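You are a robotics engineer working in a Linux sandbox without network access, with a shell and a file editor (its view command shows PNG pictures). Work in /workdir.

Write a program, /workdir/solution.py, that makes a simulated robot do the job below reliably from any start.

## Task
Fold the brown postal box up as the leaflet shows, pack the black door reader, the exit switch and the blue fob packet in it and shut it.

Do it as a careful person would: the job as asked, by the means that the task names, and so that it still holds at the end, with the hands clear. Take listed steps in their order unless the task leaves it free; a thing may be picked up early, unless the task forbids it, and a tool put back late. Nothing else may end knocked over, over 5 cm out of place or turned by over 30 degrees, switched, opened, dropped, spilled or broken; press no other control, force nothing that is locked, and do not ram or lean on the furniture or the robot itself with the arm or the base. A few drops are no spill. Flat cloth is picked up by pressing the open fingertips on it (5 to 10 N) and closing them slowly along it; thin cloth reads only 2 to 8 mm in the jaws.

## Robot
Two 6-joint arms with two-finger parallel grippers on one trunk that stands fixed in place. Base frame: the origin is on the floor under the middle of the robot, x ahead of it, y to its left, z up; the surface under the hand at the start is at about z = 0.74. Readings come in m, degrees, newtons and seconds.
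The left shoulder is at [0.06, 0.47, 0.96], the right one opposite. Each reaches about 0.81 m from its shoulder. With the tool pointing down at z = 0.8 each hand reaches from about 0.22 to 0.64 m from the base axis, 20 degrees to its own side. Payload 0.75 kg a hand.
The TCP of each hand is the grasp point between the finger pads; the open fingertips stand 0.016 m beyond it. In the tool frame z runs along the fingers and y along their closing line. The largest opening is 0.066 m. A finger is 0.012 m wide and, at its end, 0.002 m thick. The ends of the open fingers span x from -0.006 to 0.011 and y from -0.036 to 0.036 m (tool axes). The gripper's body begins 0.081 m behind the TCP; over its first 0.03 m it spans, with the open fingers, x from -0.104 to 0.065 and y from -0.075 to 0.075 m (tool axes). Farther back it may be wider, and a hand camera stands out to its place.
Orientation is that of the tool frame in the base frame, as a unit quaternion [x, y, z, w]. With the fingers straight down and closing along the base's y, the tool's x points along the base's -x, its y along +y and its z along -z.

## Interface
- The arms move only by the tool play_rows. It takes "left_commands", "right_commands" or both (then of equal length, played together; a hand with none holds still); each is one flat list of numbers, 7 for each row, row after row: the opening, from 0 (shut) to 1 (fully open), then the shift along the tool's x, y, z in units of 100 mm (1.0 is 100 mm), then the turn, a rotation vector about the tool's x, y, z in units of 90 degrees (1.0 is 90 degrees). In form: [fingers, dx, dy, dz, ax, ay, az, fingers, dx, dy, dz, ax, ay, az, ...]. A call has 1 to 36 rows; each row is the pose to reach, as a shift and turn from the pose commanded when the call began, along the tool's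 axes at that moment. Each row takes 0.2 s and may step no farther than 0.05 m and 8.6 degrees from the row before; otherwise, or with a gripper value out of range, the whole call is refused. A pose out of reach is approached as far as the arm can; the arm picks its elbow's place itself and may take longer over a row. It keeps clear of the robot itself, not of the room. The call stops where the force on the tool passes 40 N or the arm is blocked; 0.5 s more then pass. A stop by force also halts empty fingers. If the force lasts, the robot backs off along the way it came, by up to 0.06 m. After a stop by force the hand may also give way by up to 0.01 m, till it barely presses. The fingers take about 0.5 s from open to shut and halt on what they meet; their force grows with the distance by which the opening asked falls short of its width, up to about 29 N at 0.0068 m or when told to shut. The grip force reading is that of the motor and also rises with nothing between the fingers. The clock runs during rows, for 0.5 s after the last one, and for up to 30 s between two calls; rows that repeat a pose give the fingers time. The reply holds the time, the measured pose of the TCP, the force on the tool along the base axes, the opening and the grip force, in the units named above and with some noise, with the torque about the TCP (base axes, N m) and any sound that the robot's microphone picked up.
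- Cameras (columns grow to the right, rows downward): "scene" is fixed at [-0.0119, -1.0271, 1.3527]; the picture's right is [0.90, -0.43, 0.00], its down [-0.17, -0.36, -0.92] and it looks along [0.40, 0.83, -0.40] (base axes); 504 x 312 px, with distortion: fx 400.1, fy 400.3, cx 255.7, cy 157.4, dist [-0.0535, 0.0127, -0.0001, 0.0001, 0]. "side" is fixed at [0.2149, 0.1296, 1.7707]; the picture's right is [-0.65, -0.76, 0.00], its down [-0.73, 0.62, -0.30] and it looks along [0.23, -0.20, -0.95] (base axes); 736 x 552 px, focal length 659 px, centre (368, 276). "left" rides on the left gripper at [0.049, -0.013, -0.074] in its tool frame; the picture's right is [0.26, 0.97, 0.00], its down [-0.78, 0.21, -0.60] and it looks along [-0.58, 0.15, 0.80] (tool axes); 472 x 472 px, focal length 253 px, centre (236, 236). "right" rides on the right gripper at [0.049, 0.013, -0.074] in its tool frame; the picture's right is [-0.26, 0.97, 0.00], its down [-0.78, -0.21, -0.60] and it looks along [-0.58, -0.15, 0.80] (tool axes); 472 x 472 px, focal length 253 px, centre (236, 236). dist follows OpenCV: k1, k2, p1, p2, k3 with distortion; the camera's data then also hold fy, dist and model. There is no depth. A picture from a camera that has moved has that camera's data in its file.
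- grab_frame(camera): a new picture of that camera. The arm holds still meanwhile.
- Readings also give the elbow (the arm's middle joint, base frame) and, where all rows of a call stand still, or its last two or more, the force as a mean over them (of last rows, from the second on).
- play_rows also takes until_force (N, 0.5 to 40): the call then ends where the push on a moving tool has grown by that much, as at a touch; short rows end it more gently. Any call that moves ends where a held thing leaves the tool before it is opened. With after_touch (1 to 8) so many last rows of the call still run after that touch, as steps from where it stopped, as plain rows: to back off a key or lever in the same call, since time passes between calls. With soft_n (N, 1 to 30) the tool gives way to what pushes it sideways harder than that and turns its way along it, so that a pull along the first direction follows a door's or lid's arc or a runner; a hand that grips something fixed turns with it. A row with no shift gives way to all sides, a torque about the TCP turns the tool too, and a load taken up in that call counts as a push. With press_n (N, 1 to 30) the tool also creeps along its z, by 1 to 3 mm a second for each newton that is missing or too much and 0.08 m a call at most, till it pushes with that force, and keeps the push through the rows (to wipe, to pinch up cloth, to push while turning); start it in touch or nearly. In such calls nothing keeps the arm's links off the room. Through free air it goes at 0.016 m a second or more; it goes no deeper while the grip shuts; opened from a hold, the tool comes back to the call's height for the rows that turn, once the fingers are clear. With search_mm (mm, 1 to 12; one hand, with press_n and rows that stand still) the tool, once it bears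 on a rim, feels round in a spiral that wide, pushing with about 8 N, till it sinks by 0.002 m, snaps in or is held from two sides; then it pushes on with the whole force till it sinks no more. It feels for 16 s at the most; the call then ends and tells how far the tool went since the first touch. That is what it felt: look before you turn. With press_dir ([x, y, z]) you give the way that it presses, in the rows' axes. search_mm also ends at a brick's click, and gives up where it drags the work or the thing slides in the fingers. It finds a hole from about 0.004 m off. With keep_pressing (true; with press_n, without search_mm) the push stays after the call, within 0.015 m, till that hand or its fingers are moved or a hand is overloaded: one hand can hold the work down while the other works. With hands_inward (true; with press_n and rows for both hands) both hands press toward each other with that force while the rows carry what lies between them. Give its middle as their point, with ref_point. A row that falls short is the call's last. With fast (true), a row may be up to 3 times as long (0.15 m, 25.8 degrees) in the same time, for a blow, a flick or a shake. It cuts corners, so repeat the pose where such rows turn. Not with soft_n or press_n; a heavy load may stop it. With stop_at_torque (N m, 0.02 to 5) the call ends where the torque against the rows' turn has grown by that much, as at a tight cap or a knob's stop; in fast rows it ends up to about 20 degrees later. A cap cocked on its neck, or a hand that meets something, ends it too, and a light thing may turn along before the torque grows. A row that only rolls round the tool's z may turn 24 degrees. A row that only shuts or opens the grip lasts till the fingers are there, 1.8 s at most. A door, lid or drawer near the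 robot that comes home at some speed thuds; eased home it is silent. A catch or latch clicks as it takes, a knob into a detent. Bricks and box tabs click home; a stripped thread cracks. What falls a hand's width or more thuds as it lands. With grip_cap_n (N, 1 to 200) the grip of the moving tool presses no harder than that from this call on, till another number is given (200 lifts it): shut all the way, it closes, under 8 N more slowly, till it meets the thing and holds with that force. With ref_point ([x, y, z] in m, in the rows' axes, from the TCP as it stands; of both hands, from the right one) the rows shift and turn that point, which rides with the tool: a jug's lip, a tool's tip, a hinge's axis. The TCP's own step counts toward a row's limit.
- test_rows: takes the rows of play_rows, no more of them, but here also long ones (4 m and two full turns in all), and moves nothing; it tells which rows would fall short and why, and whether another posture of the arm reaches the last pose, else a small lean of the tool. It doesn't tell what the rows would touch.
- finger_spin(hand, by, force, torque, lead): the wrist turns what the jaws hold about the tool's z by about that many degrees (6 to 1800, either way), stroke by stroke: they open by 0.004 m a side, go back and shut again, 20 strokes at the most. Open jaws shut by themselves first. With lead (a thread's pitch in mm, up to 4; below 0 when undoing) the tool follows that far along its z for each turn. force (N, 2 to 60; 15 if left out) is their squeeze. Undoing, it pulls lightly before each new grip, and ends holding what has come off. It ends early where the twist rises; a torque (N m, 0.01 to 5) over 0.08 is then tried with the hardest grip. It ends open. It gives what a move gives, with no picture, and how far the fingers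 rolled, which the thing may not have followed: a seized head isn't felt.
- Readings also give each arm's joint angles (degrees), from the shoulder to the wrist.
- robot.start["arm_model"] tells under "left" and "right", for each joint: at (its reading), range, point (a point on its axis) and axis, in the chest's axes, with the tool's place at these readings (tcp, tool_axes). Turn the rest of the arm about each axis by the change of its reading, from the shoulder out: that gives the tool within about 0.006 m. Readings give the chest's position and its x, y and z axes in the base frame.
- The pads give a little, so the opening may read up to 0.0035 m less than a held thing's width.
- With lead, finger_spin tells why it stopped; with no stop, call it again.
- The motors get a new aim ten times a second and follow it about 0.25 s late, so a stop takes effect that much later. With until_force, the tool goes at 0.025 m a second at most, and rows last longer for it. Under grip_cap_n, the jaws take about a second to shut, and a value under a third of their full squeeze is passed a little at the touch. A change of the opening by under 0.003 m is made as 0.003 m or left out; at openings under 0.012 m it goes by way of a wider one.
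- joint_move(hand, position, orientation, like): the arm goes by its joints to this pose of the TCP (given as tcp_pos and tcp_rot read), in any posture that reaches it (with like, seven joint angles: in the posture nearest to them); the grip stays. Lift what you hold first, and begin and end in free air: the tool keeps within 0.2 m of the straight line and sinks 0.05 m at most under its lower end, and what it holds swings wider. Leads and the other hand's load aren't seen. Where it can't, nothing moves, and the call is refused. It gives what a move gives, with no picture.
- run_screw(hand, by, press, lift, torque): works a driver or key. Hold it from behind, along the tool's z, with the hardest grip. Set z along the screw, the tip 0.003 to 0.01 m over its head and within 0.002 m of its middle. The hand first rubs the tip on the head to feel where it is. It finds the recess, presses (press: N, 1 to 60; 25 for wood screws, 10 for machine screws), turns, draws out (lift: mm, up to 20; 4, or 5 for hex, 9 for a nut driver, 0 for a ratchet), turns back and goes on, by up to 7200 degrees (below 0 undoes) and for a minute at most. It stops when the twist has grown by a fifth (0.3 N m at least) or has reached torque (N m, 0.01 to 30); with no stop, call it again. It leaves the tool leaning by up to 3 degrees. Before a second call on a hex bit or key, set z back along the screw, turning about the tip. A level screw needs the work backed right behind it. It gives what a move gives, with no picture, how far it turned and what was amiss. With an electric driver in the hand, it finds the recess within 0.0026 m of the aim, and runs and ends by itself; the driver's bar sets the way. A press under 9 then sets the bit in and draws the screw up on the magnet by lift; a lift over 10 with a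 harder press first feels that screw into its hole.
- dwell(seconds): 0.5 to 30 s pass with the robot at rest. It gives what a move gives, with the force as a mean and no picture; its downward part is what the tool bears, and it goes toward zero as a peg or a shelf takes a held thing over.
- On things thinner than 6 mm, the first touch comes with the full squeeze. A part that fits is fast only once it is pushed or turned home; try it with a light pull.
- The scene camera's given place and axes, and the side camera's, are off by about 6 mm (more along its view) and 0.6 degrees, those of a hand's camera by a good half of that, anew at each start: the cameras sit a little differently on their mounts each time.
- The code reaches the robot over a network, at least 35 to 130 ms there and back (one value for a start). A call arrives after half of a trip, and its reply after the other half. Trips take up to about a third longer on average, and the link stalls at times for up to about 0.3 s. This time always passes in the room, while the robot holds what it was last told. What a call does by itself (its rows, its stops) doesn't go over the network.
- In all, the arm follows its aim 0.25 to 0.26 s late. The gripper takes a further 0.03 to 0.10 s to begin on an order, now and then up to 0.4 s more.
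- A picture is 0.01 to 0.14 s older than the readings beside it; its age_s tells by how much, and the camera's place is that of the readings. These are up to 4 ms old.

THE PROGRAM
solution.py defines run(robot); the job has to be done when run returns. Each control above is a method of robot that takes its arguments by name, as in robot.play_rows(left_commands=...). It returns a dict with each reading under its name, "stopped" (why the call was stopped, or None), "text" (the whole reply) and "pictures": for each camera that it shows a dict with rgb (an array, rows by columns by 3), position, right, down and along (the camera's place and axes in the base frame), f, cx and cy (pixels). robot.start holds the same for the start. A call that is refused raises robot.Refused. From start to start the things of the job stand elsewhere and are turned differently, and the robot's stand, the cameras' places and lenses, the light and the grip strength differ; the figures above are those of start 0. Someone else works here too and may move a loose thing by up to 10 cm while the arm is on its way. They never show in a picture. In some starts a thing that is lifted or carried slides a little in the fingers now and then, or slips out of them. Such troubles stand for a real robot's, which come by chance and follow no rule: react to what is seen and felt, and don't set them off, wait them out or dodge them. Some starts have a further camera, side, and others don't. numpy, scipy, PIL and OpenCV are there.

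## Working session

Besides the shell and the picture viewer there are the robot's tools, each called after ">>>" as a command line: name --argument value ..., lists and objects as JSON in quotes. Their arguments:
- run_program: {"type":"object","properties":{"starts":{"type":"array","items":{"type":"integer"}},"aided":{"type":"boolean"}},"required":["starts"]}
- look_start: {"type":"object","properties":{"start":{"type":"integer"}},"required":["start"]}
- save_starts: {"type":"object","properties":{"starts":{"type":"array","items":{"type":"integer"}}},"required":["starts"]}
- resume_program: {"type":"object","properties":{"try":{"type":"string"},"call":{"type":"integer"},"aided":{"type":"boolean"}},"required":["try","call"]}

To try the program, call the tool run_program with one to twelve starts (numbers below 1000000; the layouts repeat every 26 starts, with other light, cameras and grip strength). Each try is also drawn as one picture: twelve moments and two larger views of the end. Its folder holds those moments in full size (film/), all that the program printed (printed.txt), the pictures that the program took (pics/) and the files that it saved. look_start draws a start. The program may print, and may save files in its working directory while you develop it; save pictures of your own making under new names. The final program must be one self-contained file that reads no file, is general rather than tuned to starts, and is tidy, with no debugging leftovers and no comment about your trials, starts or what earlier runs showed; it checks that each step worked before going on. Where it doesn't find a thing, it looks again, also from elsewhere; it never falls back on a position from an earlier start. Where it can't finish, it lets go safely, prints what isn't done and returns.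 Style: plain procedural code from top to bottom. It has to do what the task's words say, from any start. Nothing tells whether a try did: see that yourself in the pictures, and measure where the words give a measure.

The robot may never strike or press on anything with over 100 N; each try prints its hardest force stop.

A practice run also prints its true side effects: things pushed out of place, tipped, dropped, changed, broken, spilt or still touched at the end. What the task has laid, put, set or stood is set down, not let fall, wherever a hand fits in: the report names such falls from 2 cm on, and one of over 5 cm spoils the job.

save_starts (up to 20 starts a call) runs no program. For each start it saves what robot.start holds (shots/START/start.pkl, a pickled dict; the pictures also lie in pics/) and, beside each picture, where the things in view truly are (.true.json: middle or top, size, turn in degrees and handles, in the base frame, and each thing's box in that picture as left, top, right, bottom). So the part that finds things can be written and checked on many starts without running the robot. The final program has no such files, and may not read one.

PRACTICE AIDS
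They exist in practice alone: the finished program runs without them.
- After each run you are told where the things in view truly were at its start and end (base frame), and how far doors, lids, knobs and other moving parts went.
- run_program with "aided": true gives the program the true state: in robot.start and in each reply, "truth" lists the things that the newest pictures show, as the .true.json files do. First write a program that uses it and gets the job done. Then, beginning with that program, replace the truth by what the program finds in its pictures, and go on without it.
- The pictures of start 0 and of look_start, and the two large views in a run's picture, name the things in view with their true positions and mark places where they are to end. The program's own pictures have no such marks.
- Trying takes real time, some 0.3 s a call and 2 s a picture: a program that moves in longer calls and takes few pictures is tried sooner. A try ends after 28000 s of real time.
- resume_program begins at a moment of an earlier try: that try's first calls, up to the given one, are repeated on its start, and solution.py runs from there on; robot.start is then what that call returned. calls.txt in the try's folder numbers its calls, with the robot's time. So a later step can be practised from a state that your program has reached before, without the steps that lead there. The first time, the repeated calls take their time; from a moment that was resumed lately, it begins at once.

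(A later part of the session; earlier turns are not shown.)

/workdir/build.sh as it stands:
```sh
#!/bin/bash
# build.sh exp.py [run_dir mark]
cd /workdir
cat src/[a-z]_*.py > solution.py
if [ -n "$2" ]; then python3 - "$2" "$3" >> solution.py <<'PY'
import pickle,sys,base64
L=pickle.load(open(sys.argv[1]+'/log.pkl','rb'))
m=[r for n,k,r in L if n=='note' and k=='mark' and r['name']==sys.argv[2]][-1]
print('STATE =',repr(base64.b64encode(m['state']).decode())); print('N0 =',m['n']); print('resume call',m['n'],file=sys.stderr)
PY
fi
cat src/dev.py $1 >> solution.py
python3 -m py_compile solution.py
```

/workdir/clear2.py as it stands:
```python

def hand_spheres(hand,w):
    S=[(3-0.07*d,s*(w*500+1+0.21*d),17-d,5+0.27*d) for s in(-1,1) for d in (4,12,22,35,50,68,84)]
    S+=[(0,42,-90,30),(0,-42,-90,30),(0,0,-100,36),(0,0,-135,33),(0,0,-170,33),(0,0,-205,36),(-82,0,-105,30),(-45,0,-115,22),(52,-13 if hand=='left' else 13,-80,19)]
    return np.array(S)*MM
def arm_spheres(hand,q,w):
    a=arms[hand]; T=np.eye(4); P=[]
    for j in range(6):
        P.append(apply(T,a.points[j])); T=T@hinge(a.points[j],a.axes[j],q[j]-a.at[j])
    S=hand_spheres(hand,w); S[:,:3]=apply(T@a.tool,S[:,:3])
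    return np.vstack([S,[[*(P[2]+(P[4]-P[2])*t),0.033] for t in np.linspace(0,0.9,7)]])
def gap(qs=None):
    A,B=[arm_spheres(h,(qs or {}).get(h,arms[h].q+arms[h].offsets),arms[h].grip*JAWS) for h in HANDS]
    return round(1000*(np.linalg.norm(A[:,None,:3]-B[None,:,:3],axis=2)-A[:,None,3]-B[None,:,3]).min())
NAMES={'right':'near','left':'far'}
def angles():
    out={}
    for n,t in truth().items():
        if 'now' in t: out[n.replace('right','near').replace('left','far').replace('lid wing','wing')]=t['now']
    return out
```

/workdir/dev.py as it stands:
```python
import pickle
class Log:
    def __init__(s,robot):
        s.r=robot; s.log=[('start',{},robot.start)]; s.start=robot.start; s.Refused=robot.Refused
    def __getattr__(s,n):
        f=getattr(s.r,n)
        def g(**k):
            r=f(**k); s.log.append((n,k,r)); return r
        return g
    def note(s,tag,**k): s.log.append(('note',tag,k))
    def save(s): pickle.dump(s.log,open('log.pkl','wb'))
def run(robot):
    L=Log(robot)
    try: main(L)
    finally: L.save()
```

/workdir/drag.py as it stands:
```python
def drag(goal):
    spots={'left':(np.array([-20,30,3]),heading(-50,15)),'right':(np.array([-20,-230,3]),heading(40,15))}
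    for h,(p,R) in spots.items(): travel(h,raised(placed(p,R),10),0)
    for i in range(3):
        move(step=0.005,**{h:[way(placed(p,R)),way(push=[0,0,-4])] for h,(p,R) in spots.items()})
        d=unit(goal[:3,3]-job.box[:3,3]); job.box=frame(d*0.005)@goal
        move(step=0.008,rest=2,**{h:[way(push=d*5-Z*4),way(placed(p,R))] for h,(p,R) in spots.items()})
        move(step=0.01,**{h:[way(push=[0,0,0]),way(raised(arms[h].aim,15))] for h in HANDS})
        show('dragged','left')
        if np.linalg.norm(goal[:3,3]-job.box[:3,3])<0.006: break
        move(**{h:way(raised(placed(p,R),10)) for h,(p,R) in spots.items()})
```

View /workdir/pics/v1.png

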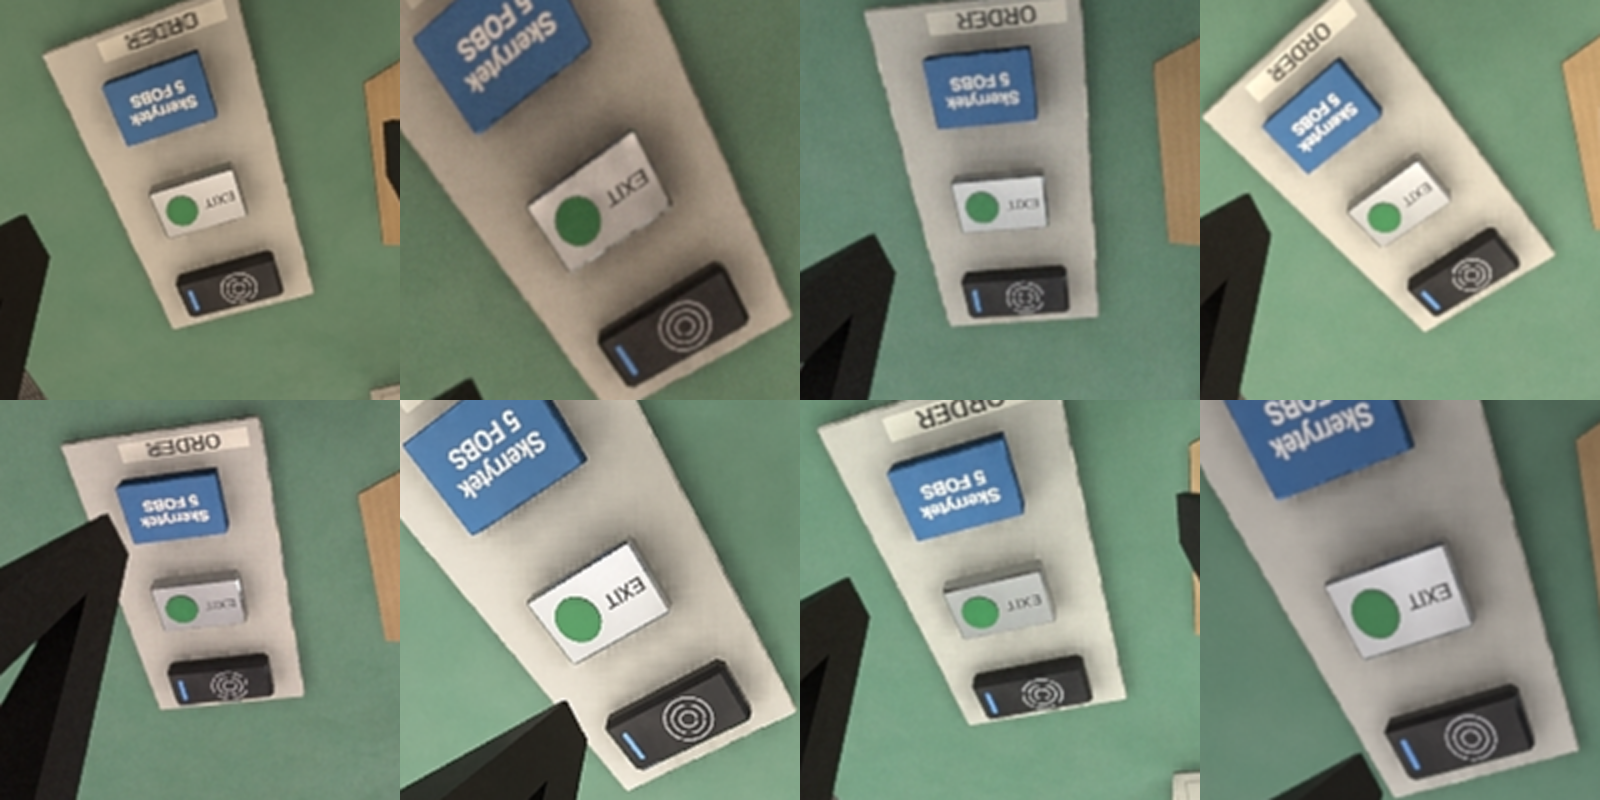

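```bash
cd /workdir; ls; wc -l src/*.py *.py; cat go.sh
```

```text
__pycache__
aid.py
an1.py
an2.py
an3.py
an4.py
an5.py
an6.py
an7.py
an8.py
base.py
build.sh
cal.py
clear.py
clear2.py
dev.py
drag.py
dry.py
e1.py
e10.py
e11.py
e12.py
e13.py
e14.py
e15.py
e16.py
e17.py
e18.py
e19.py
e2.py
e20.py
e21.py
e22.py
e23.py
e24.py
e25.py
e26.py
e27.py
e28.py
e29.py
e3.py
e30.py
e31.py
e32.py
e33.py
e4.py
e5.py
e6.py
e7.py
e8.py
e9.py
fit0.py
go.sh
kin0.py
lib.py
mv0.py
pics
roll2.py
runs
shots
solution.py
span.py
src
srch.py
start0
tr.py
vis.py
    82 src/a_base.py
    49 src/b_arm.py
   152 src/c_move.py
   123 src/d_see.py
    34 src/dev.py
    89 src/e_blank.py
    22 src/f_panels.py
   326 src/g_moves.py
    29 aid.py
    18 an1.py
    34 an2.py
    13 an3.py
    65 an4.py
    20 an5.py
    33 an6.py
    35 an7.py
    37 an8.py
    39 base.py
    38 cal.py
    30 clear.py
    20 clear2.py
    15 dev.py
    11 drag.py
    40 dry.py
    16 e1.py
    20 e10.py
    16 e11.py
    22 e12.py
     3 e13.py
     7 e14.py
    11 e15.py
     8 e16.py
    10 e17.py
    15 e18.py
    12 e19.py
    10 e2.py
     6 e20.py
     7 e21.py
     2 e22.py
    20 e23.py
    15 e24.py
    10 e25.py
     8 e26.py
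    15 e27.py
    27 e28.py
    44 e29.py
    33 e3.py
     3 e30.py
    24 e31.py
    13 e32.py
     2 e33.py
    18 e4.py
    16 e5.py
    33 e6.py
    36 e7.py
    22 e8.py
    22 e9.py
    69 fit0.py
    29 kin0.py
    28 lib.py
    46 mv0.py
    25 roll2.py
   963 solution.py
    58 span.py
    30 srch.py
    11 tr.py
    18 vis.py
  3157 total
#!/bin/bash
# go.sh exp.py run mark
sed -n '1,/^TIP=/p' cal.py | cat - clear2.py aid.py drag.py $1 > /tmp/e.py; ./build.sh /tmp/e.py $2 $3; date
```

```bash
cd /workdir; cat src/a_base.py src/b_arm.py src/c_move.py
```

```text
import re
from types import SimpleNamespace

import cv2
import numpy as np
from scipy.spatial.transform import Rotation

HANDS = ('left', 'right')
JOINTS = [0, 1, 3, 4, 5, 6]
DOWN = np.diag([-1.0, 1.0, -1.0])
MM = 0.001
TABLE = 0.74
CARD = 3 * MM
JAWS = 0.066

job = SimpleNamespace(carrying=False)
arms = {}


class Trouble(Exception):
    """A step of the job could not be done."""


# ---------------------------------------------------------------- geometry

def turn(vector):
    return cv2.Rodrigues(np.array(vector, float))[0]


def rotvec(R):
    return Rotation.from_matrix(R).as_rotvec()


def rot(axis, degrees):
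    return turn(np.eye(3)['xyz'.index(axis)] * np.radians(degrees))


def frame(p=(0, 0, 0), R=np.eye(3)):
    T = np.eye(4)
    T[:3, :3], T[:3, 3] = R, p
    return T


def inv(T):
    return frame(-T[:3, :3].T @ T[:3, 3], T[:3, :3].T)


def apply(T, points):
    return np.asarray(points, float) @ T[:3, :3].T + T[:3, 3]


def nudge(twist):
    return frame(twist[:3], turn(twist[3:]))


def twist_of(T):
    return np.r_[T[:3, 3], rotvec(T[:3, :3])]


def hinge(point, axis, radians):
    R = turn(np.asarray(axis, float) * radians)
    return frame(point - R @ point, R)


def blend(A, B, share):
    R = A[:3, :3] @ turn(share * rotvec(A[:3, :3].T @ B[:3, :3]))
    return frame(A[:3, 3] + share * (B[:3, 3] - A[:3, 3]), R)


def unit(v):
    v = np.asarray(v, float)
    return v / np.linalg.norm(v, axis=-1, keepdims=True)


def squared_up(R):
    u, _, v = np.linalg.svd(R)
    return u @ v


def cross(a, b):
    return a[..., [1, 2, 0]] * b[..., [2, 0, 1]] - a[..., [2, 0, 1]] * b[..., [1, 2, 0]]


# ---------------------------------------------------------------- arms

def set_up_arms(start):
    for hand in HANDS:
        model, chest = start['arm_model'][hand], np.array(start['chest position'])
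        arms[hand] = SimpleNamespace(
            at=np.radians(model['at'])[JOINTS], limits=np.radians(model['range'])[JOINTS],
            points=np.array(model['point'])[JOINTS] + chest, axes=unit(np.array(model['axis'])[JOINTS]),
            tool=frame(model['tcp'] + chest, squared_up(np.transpose(model['tool_axes']))),
            offsets=np.zeros(6), mount=np.zeros(6), grip=start[hand + '_grip_width'] / JAWS, bias=np.zeros(6),
            astray=False)
    take_readings(start)
    for arm in arms.values():
        aim_at_reading(arm)


def forward(arm, q):
    """Tool pose and Jacobian at these joint angles."""
    T, points, axes = np.eye(4), np.empty((6, 3)), np.empty((6, 3))
    for j in range(6):
        points[j], axes[j] = apply(T, arm.points[j]), T[:3, :3] @ arm.axes[j]
        T = T @ hinge(arm.points[j], arm.axes[j], q[j] - arm.at[j])
    T = T @ arm.tool
    return T, np.vstack([cross(axes, T[:3, 3] - points).T, axes.T])


def solve(arm, T, q):
    """Joint angles near q that give the pose T, and the error that is left."""
    for _ in range(25):
        reached, J = forward(arm, q)
        error = np.r_[T[:3, 3] - reached[:3, 3], rotvec(T[:3, :3] @ reached[:3, :3].T)]
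        if np.abs(error).max() < 2e-5:
            break
        step = np.linalg.solve(J.T @ J + 1e-6 * np.eye(6), J.T @ error)
        q = q + step * min(1, 0.4 / np.abs(step).max())
    return q, np.abs(error).max()


def take_readings(reply):
    job.reply = reply
    for hand, arm in arms.items():
        arm.read = frame(reply[hand + '_tcp_pos'], Rotation.from_quat(reply[hand + '_tcp_rot']).as_matrix())
        arm.q = np.radians(reply[hand + '_joint angles'])[JOINTS]
        reached, J = forward(arm, arm.q)
        arm.q[:3] += np.linalg.solve(J[:3, :3], arm.read[:3, 3] - reached[:3, 3])
        arm.pose = forward(arm, arm.q + arm.offsets)[0]
        arm.width = reply[hand + '_grip_width']
        arm.force = np.array(reply[hand + '_wrist_force'])

DEADBAND = np.radians([0.33, 0.6, 0.35, 0.12, 0.12, 0.12])
STIFFNESS = np.array([62.0, 180.0, 220.0, 60.0, 100.0, 15.0])


def command_for(arm, q, push):
    """The joint command that brings a soft joint with friction to q while the tool pushes with a force."""
    moving = np.abs(q - arm.turned_at) > np.radians(0.08)
    arm.heading = np.where(moving, np.sign(q - arm.turned_at), arm.heading)
    arm.turned_at = np.where(moving, q, arm.turned_at)
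    load = forward(arm, q)[1].T @ push / STIFFNESS if np.any(push) else 0
    return np.clip(q + arm.bias + DEADBAND * arm.heading + load, arm.limits[:, 0] + 0.01, arm.limits[:, 1] - 0.01)


def way(T=None, grip=None, push=None):
    """A waypoint: true tool pose, opening in m and the force to push with. What is left out stays."""
    return SimpleNamespace(T=T, grip=grip, push=None if push is None else np.r_[push, 0, 0, 0][:6])


def plan_rows(paths, step):
    rows = {hand: [] for hand in paths}
    for i in range(max(len(path) for path in paths.values())):
        legs, count = {}, 1
        for hand, path in paths.items():
            arm, goal = arms[hand], path[min(i, len(path) - 1)]
            legs[hand] = [(arm.aim, arm.aim if goal.T is None else goal.T),
                          (arm.grip, arm.grip if goal.grip is None else goal.grip / JAWS),
                          (arm.push, arm.push if goal.push is None else np.array(goal.push, float))]
            change = twist_of(inv(arm.aim) @ legs[hand][0][1])
            count = max(count, np.linalg.norm(change[:3]) / step,
                        np.degrees(np.linalg.norm(change[3:])) / min(6, step * 600),
                        np.linalg.norm(arm.push - legs[hand][2][1]) / 3)
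        count = int(np.ceil(count - 1e-6))
        for hand, (poses, grips, pushes) in legs.items():
            arm = arms[hand]
            for share in np.arange(1, count + 1) / count:
                arm.aim = blend(*poses, share)
                arm.grip = grips[0] + share * (grips[1] - grips[0])
                arm.push = pushes[0] + share * (pushes[1] - pushes[0])
                q, error = solve(arm, arm.aim, arm.aim_q + arm.offsets)
                if error > 1e-3:
                    raise Trouble(f'the {hand} hand cannot reach {arm.aim[:3, 3].round(3)}')
                arm.aim_q = q - arm.offsets
                rows[hand].append((forward(arm, command_for(arm, arm.aim_q, arm.push))[0], arm.grip))
    return rows


def send(rows, **options):
    """Plays rows of (commanded pose, opening), split so that they keep within the limits of a call."""
    fine = {hand: [] for hand in rows}
    last = {hand: arms[hand].sent for hand in rows}
    for i in range(len(next(iter(rows.values())))):
        changes = [twist_of(inv(last[hand]) @ rows[hand][i][0]) for hand in rows]
        count = 1 + int(max(max(np.linalg.norm(c[:3]) / 0.045, np.linalg.norm(c[3:]) / 0.135) for c in changes))
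        for hand in rows:
            T, grip = rows[hand][i]
            fine[hand] += [(blend(last[hand], T, (k + 1) / count), grip) for k in range(count)]
            last[hand] = T
    while next(iter(fine.values())):
        count = min(36, len(next(iter(fine.values()))))
        for hand in fine:
            turns = [np.linalg.norm(twist_of(inv(arms[hand].sent) @ T)[3:]) for T, _ in fine[hand][:count]]
            count = next((k for k, angle in enumerate(turns) if angle > 2), count)
        commands = {}
        for hand in fine:
            flat, back = [], inv(arms[hand].sent)
            for T, grip in fine[hand][:count]:
                change = twist_of(back @ T)
                flat += [np.clip(grip, 0, 1), *change[:3] * 10, *change[3:] / (np.pi / 2)]
            commands[hand + '_commands'] = [float(v) for v in flat]
            arms[hand].sent = T
        take_readings(job.robot.play_rows(**commands, **options))
        for hand, arm in arms.items():
            arm.astray |= f'{hand} hand out of reach' in job.reply['text']
        stop = job.reply['stopped'] or ''
        if 'left the tool' in stop and not job.carrying:
            row = int(re.search(r'row (\d+)', stop)[1])
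            return carry_on({hand: steps[min(row, len(steps) - 1):] for hand, steps in fine.items()}, options)
        if stop:
            reply = job.reply
            for hand in fine:
                aim_at_reading(arms[hand])
            if any(np.any(arm.push) for arm in arms.values()):
                carry_on({hand: [(arms[hand].sent, arms[hand].grip)] for hand in fine}, {})
            job.reply = reply
            return
        fine = {hand: steps[count:] for hand, steps in fine.items()}


def carry_on(rows, options):
    """A stop sets both arms' commands to where they stand. This goes on, and gives the idle arm its push back."""
    count = len(next(iter(rows.values())))
    rows = {hand: rows.get(hand, [(arm.sent, arm.grip)] * count) for hand, arm in arms.items()}
    for arm in arms.values():
        arm.sent = arm.read
    send(rows, **options)


def aim_at_reading(arm):
    arm.sent, arm.aim, arm.aim_q, arm.turned_at = arm.read, arm.pose, arm.q.copy(), arm.q.copy()
    arm.heading, arm.push = np.zeros(6), np.zeros(6)


def reset_command(hand):
    """In free air: sets the arm's command anew, after the robot has cut one short."""
    arm, T = arms[hand], arms[hand].read
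    take_readings(job.robot.joint_move(hand=hand, position=T[:3, 3].tolist(), like=job.reply[hand + '_joint angles'],
                                       orientation=Rotation.from_matrix(T[:3, :3]).as_quat().tolist()))
    aim_at_reading(arm)
    arm.sent, arm.astray, arm.bias = T, False, np.zeros(6)


def move(step=0.03, rest=0, options=None, **paths):
    """Moves one hand or both through their waypoints, in step."""
    paths = {hand: path if isinstance(path, list) else [path] for hand, path in paths.items()}
    rows = plan_rows(paths, step)
    send({hand: steps + steps[-1:] * rest for hand, steps in rows.items()}, **(options or {}))


def miss(hand):
    arm = arms[hand]
    return np.r_[arm.aim[:3, 3] - arm.pose[:3, 3], rotvec(arm.aim[:3, :3] @ arm.pose[:3, :3].T)]


def learn(hand, gain=0.7, free=()):
    """Takes the hand's miss into its joint bias, except along the directions left free."""
    arm, error = arms[hand], miss(hand)
    for direction in free:
        error[:3] -= unit(direction) * (error[:3] @ unit(direction))
    J = forward(arm, arm.q + arm.offsets)[1]
    change = np.linalg.solve(J.T @ J + 1e-5 * np.eye(6), J.T @ error)
    arm.bias = np.clip(arm.bias + gain * change, -0.1, 0.1)
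    arm.heading = np.where(np.abs(change) > np.radians(0.1), np.sign(change), arm.heading)
    return np.linalg.norm(error[:3]) + 0.03 * np.linalg.norm(error[3:])


def settle(*hands, within=1.3 * MM, tries=4, free=()):
    """Corrects the command until the hands stand where they are meant to."""
    for _ in range(tries):
        off = []
        for hand in hands:
            arm = arms[hand]
            before = arm.bias, arm.heading
            if learn(hand, free=free) > within:
                off.append(hand)
            else:
                arm.bias, arm.heading = before
        if not off:
            return True
        move(**{hand: way() for hand in off})
    return False
```

```bash
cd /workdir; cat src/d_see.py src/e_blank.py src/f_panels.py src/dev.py
```

```text
# ---------------------------------------------------------------- cameras

def camera_pose(picture):
    return frame(picture['position'], squared_up(np.transpose([picture['right'], picture['down'], picture['along']])))


def shot_of(picture, hand=None):
    """A picture together with what is needed to tell where its camera truly was."""
    shot = SimpleNamespace(rgb=picture['rgb'].astype(np.float32), hand=hand, given=camera_pose(picture),
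                           f=picture['f'], centre=np.array([picture['cx'], picture['cy']]),
                           dist=picture.get('dist', np.zeros(5)))
    if hand:
        arm = arms[hand]
        shot.q, shot.width = arm.q.copy(), arm.width
        shot.on_tool = inv(forward(arm, arm.q)[0]) @ shot.given
    return shot


def look(camera):
    picture = job.robot.grab_frame(camera=camera)['pictures'][camera]
    return shot_of(picture, camera if camera in HANDS else None)


def camera_of(shot):
    if not shot.hand:
        return shot.given
    arm = arms[shot.hand]
    return forward(arm, shot.q + arm.offsets)[0] @ shot.on_tool @ nudge(arm.mount)


def pixels(shot, points):
    """Pixel places of points given in the camera's axes."""
    flat = points[..., :2] / np.maximum(points[..., 2:], 1e-3)
    r2 = np.minimum((flat ** 2).sum(-1, keepdims=True), 2)
    return shot.centre + shot.f * flat * (1 + shot.dist[0] * r2 + shot.dist[1] * r2 ** 2)


def sample(image, places):
    """The image's values at these pixel places; NaN outside it."""
    flat = (places - 0.5).astype(np.float32).reshape(-1, 2)
    grid = np.vstack([flat, np.zeros((-len(flat) % 512 + 512, 2), np.float32)]).reshape(-1, 512, 2)
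    values = cv2.remap(image, grid[..., 0], grid[..., 1], cv2.INTER_LINEAR, borderValue=(np.nan,) * 4)
    return values.reshape(-1, *image.shape[2:])[:len(flat)].reshape(places.shape[:-1] + image.shape[2:])


def edge_normals(shot, points, along, outward):
    """Pixel places of edge points and the edges' outward normals in the picture."""
    at = pixels(shot, points)
    tangent = pixels(shot, points + along * 1e-3) - at
    normal = unit(tangent[:, ::-1] * [1, -1] + 1e-9)
    sign = np.sign(((pixels(shot, points + outward * 1e-3) - at) * normal).sum(1))
    return at, normal * np.where(sign < 0, -1, 1)[:, None]


def find_steps(image, at, normal, reach):
    """Along each normal, the offset at which the image falls most, and by how much."""
    steps = np.arange(-reach - 1.5, reach + 1.6, 0.5)
    values = sample(image, at[:, None] + steps[None, :, None] * normal[:, None])
    fall, steps = np.nan_to_num(values[:, :-4] - values[:, 4:]), steps[2:-2]
    best = 1 + np.argmax((fall * (1 - 0.3 * np.abs(steps) / reach))[:, 1:-1], 1)
    a, b, c = (fall[np.arange(len(best)), best + k] for k in (-1, 0, 1))
    offset = steps[best] + 0.5 * np.clip(0.5 * (a - c) / np.minimum(a - 2 * b + c, -1e-9), -1, 1)
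    return offset, np.where((a > 0) & (c > 0), b, 0)


def pixel_rates(shot, points, normal):
    """How far edge points move along their normals in the picture when they shift in the camera's axes."""
    depth = points[:, 2:]
    return shot.f / depth * np.c_[normal, -(normal * points[:, :2]).sum(1) / depth[:, 0]]


def robust_step(J, offset, prior, pull, scale):
    """Least squares that discounts outliers; gives the step and the weights."""
    step = np.zeros(J.shape[1])
    for share in (4, 2, 1.5, 1, 1, 1):
        weight = 1 / (1 + ((offset - J @ step) / (scale * share)) ** 2) ** 2
        step = np.linalg.solve((J.T * weight) @ J / scale ** 2 + prior, (J.T * weight) @ offset / scale ** 2 + pull)
    return step, weight


def fit_camera(shot, image, camera, edges, reaches, least, spread):
    """Fits the camera's pose to model edges. Gives the pose, its information matrix and the points that fit."""
    first, prior = camera, np.diag(1 / np.square(spread))
    for reach in reaches:
        points, along, outward = edges(camera, reach)
        back = inv(camera)
        points, along, outward = apply(back, points), along @ back[:3, :3].T, outward @ back[:3, :3].T
        at, normal = edge_normals(shot, points, along, outward)
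        offset, strength = find_steps(image, at, normal, reach)
        seen = (strength > least) & (points[:, 2] > 0.03)
        rates = pixel_rates(shot, points[seen], normal[seen])
        J = -np.c_[rates, cross(points[seen], rates)]
        scale = 0.5 + reach / 8
        step, weight = robust_step(J, offset[seen], prior, prior @ twist_of(inv(camera) @ first), scale)
        camera = camera @ nudge(step)
    return camera, (J.T * weight) @ J / scale ** 2, int((weight > 0.3).sum())


def finger_edges(width):
    near, far = np.array([8.1, 0.8, 18.4]) * MM, np.array([-1.9, 0.45, 17.4]) * MM
    lines = [(near, near + np.array([5.3, 10.5, -25]) * MM, [1, 0.3, 0.6], np.linspace(0.1, 1, 10)),
             (near, far, [0, -1, 1], np.linspace(0.25, 0.75, 6)),
             (far, far + np.array([-8.8, 2.3, -25]) * MM, [0, -1, 0], np.linspace(0.1, 1, 10))]
    rows = [((a + (b - a) * share + [0, width / 2, 0]) * mirror, unit(b - a) * mirror, unit(out) * mirror)
            for mirror in np.array([[1, 1, 1], [1, -1, 1]]) for a, b, out, shares in lines for share in shares]
    return [np.array(column) for column in zip(*rows)]


def brightness(shot):
    return cv2.GaussianBlur(shot.rgb.max(2), (0, 0), 0.7)


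def sight_fingers(shot):
    """Where the camera sits on the tool, by the open fingertips in its picture."""
    light = brightness(shot)
    image = -np.minimum(light / np.percentile(light, 80), 0.9)
    edges = finger_edges(shot.width)
    camera, information, count = fit_camera(
        shot, image, shot.on_tool @ nudge(arms[shot.hand].mount), lambda camera, reach: edges,
        (20, 12, 6, 3, 2), 0.12, [0.004] * 3 + [0.007] * 3)
    return twist_of(inv(shot.on_tool) @ camera), information, count


# ---------------------------------------------------------------- the flat blank

OUTLINE = [(0, 183), (33, 183), (35, 186), (65, 186), (67, 183), (86, 183), (88.5, 136), (88.5, 129.5), (92.5, 129.5),
           (92.5, 138.5), (127, 138.5), (138, 118), (138, 78.5), (139.5, 78.5), (139.5, -78.5), (138, -78.5),
           (138, -113), (127, -133.5), (90, -133.5), (90, -136), (98, -139), (110, -150), (120, -165), (127.5, -180),
           (127.5, -260.5), (88, -275), (88, -282.5), (82, -283), (71, -322), (0, -322)]
SLOT = [(69, 72.5), (69, 78), (31.5, 78), (31.5, 72.5), (69, 72.5)]


def points_along(corners, spacing=4.0):
    """Points along the longer sides of a clockwise polygon (mm), with their directions and outward normals."""
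    rows = []
    for a, b in zip(np.array(corners[:-1], float), np.array(corners[1:], float)):
        length, (dx, dy) = np.linalg.norm(b - a), unit(b - a)
        if length > 10:
            for s in np.linspace(4, length - 4, int(length / spacing)):
                rows.append(((a[0] + dx * s) * MM, (a[1] + dy * s) * MM, 0, dx, dy, 0, -dy, dx, 0))
    return np.array(rows).reshape(-1, 3, 3)


def blank_edges(camera, reach):
    rows = points_along(OUTLINE)
    if reach < 8:
        rows = np.vstack([rows, points_along(SLOT)])
    points, along, outward = np.vstack([rows, rows * [-1, 1, 1]]).transpose(1, 0, 2)
    points[:, 2] = np.where(((camera[:3, 3] - points) * outward).sum(1) > 0, 0, CARD)
    return points, along, outward


def brownness(shot):
    """High on card, low on the table's top, NaN on the robot's dark parts."""
    light = brightness(shot)
    level = np.percentile(light, 80)
    image = cv2.GaussianBlur((shot.rgb[..., 0] - shot.rgb[..., 1]) / level, (0, 0), 0.7)
    image[cv2.dilate((light < 0.4 * level).astype(np.uint8), np.ones((5, 5), np.uint8)) > 0] = np.nan
    return image


def sight_blank(shot, reaches):
    camera, information, count = fit_camera(
        shot, brownness(shot), inv(job.box) @ camera_of(shot), blank_edges, reaches, 0.1,
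        np.array([0.001] * 3 + [0.004] * 3) * reaches[0])
    return SimpleNamespace(hand=shot.hand, q=shot.q, on_tool=shot.on_tool, camera=camera,
                           information=information, count=count)


def box_frame(x, y, yaw):
    return frame([x, y, TABLE], turn([0, 0, yaw]))


def place_of(T):
    return np.array([T[0, 3], T[1, 3], np.arctan2(T[1, 0], T[0, 0])])


def root_of(information, noise):
    """Square root of an information matrix after this much more noise."""
    blurred = np.linalg.solve(np.eye(6) + information @ np.diag(np.square(noise)), information)
    values, vectors = np.linalg.eigh((blurred + blurred.T) / 2)
    return (vectors * np.sqrt(np.maximum(values, 0))).T


def calibrate(sights, fingers, rough):
    """Fits the joints' zero errors, the hand cameras' mounts and the blank's place to all sights of it."""
    roots = [root_of(s.information, [0.6 * MM] * 3 + [0.002] * 3) for s in sights]
    finger_roots = [root_of(information, [0.4 * MM] * 3 + [0.005] * 3) for _, _, information in fingers]
    spread = np.tile([0.02, 0.015, 0.015, 0.04, 0.04, 0.05] + [0.003] * 3 + [0.005] * 3, 2)

    def errors(values):
        job.box = box_frame(*values[24:])
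        for hand, part in zip(HANDS, values[:24].reshape(2, 12)):
            arms[hand].offsets, arms[hand].mount = part[:6], part[6:]
        parts = [values[:24] / spread, (values[24:] - rough) / [0.01, 0.01, 0.03]]
        parts += [root @ twist_of(inv(job.box @ s.camera) @ camera_of(s)) for s, root in zip(sights, roots)]
        parts += [root @ (arms[hand].mount - mount) for (hand, mount, _), root in zip(fingers, finger_roots)]
        return np.concatenate(parts)

    values = np.concatenate([np.r_[arms[hand].offsets, arms[hand].mount] for hand in HANDS] + [place_of(job.box)])
    for _ in range(3):
        error = errors(values)
        J = np.transpose([(errors(values + 1e-6 * e) - error) / 1e-6 for e in np.eye(27)])
        weight = np.r_[np.ones(27), 1 / (1 + (error[27:] / max(3, 3 * np.median(np.abs(error[27:])))) ** 2)]
        values = values - np.linalg.solve((J.T * weight) @ J, (J.T * weight) @ error)
    error = errors(values)
    take_readings(job.reply)
    for arm in arms.values():
        arm.aim = forward(arm, arm.aim_q + arm.offsets)[0]
    return np.sqrt(np.mean(error[27:] ** 2))


# ---------------------------------------------------------------- the box's panels

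X, Y, Z = np.eye(3)
CREASES = {  # panel: parent, middle of its crease on the flat blank (mm), direction in which it reaches out
    'near side': ('base', (-91.5, 0), -X), 'far side': ('base', (91.5, 0), X),
    'near front ear': ('near side', (-116.5, 78.5), Y), 'far front ear': ('far side', (116.5, 78.5), Y),
    'near back ear': ('near side', (-116.5, -78.5), -Y), 'far back ear': ('far side', (116.5, -78.5), -Y),
    'front wall': ('base', (0, 81.5), Y), 'wall top': ('front wall', (0, 129), Y),
    'inner wall': ('wall top', (0, 136), Y), 'back wall': ('base', (0, -81.5), -Y),
    'lid': ('back wall', (0, -130), -Y), 'lid flap': ('lid', (0, -283), -Y),
    'near wing': ('lid', (-87, -208), -X), 'far wing': ('lid', (87, -208), X)}


def folded(panel, angles):
    """Takes a panel's points from the flat blank to where these fold angles (degrees) put them."""
    if panel == 'base':
        return np.eye(4)
    parent, middle, out = CREASES[panel]
    crease = np.array([*middle, 1.5]) * MM
    return folded(parent, angles) @ hinge(crease, cross(out, Z), np.radians(angles.get(panel, 0)))


import pickle, time
np.set_printoptions(precision=1,suppress=True,linewidth=170)
class Log:
    def __init__(s,robot):
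        s.r=robot; s.log=[('start',{},robot.start)]; s.start=robot.start; s.Refused=robot.Refused; s.n=globals().get('N0',0)
    def __getattr__(s,n):
        f=getattr(s.r,n)
        def g(**k):
            r=f(**k); s.n+=1; s.log.append((n,k,r)); return r
        return g
    def note(s,tag,**k): s.log.append(('note',tag,k))
    def save(s): pickle.dump(s.log,open('log.pkl','wb'))
def truth(r=None):
    return {t['name'].replace('brown postal box','').strip():t for t in (r or job.reply).get('truth',[])}
OUT=[]
def say(*a):
    s=' '.join(str(x) for x in a); OUT.append(f'[{job.robot.n}] '+s)
def mark(tag):
    st=pickle.dumps(({k:v for k,v in vars(job).items() if k not in('robot','reply','shots')},arms))
    job.robot.note('mark',name=tag,n=job.robot.n,state=st); say('MARK',tag)
def restore(robot):
    import base64
    j,a=pickle.loads(base64.b64decode(STATE)); vars(job).update(j); arms.update(a); job.reply=robot.start; job.shots=[]
    for x in arms.values(): x.astray=getattr(x,'astray',False)
def run(robot):
    L=Log(robot); job.robot=L
    try:
        if 'STATE' in globals(): restore(L)
        main(L)
    except Exception:
        import traceback; say(traceback.format_exc()); print('EXC')
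    finally:
        L.save(); open('out.txt','w').write('\n'.join(OUT)+'\n')
```

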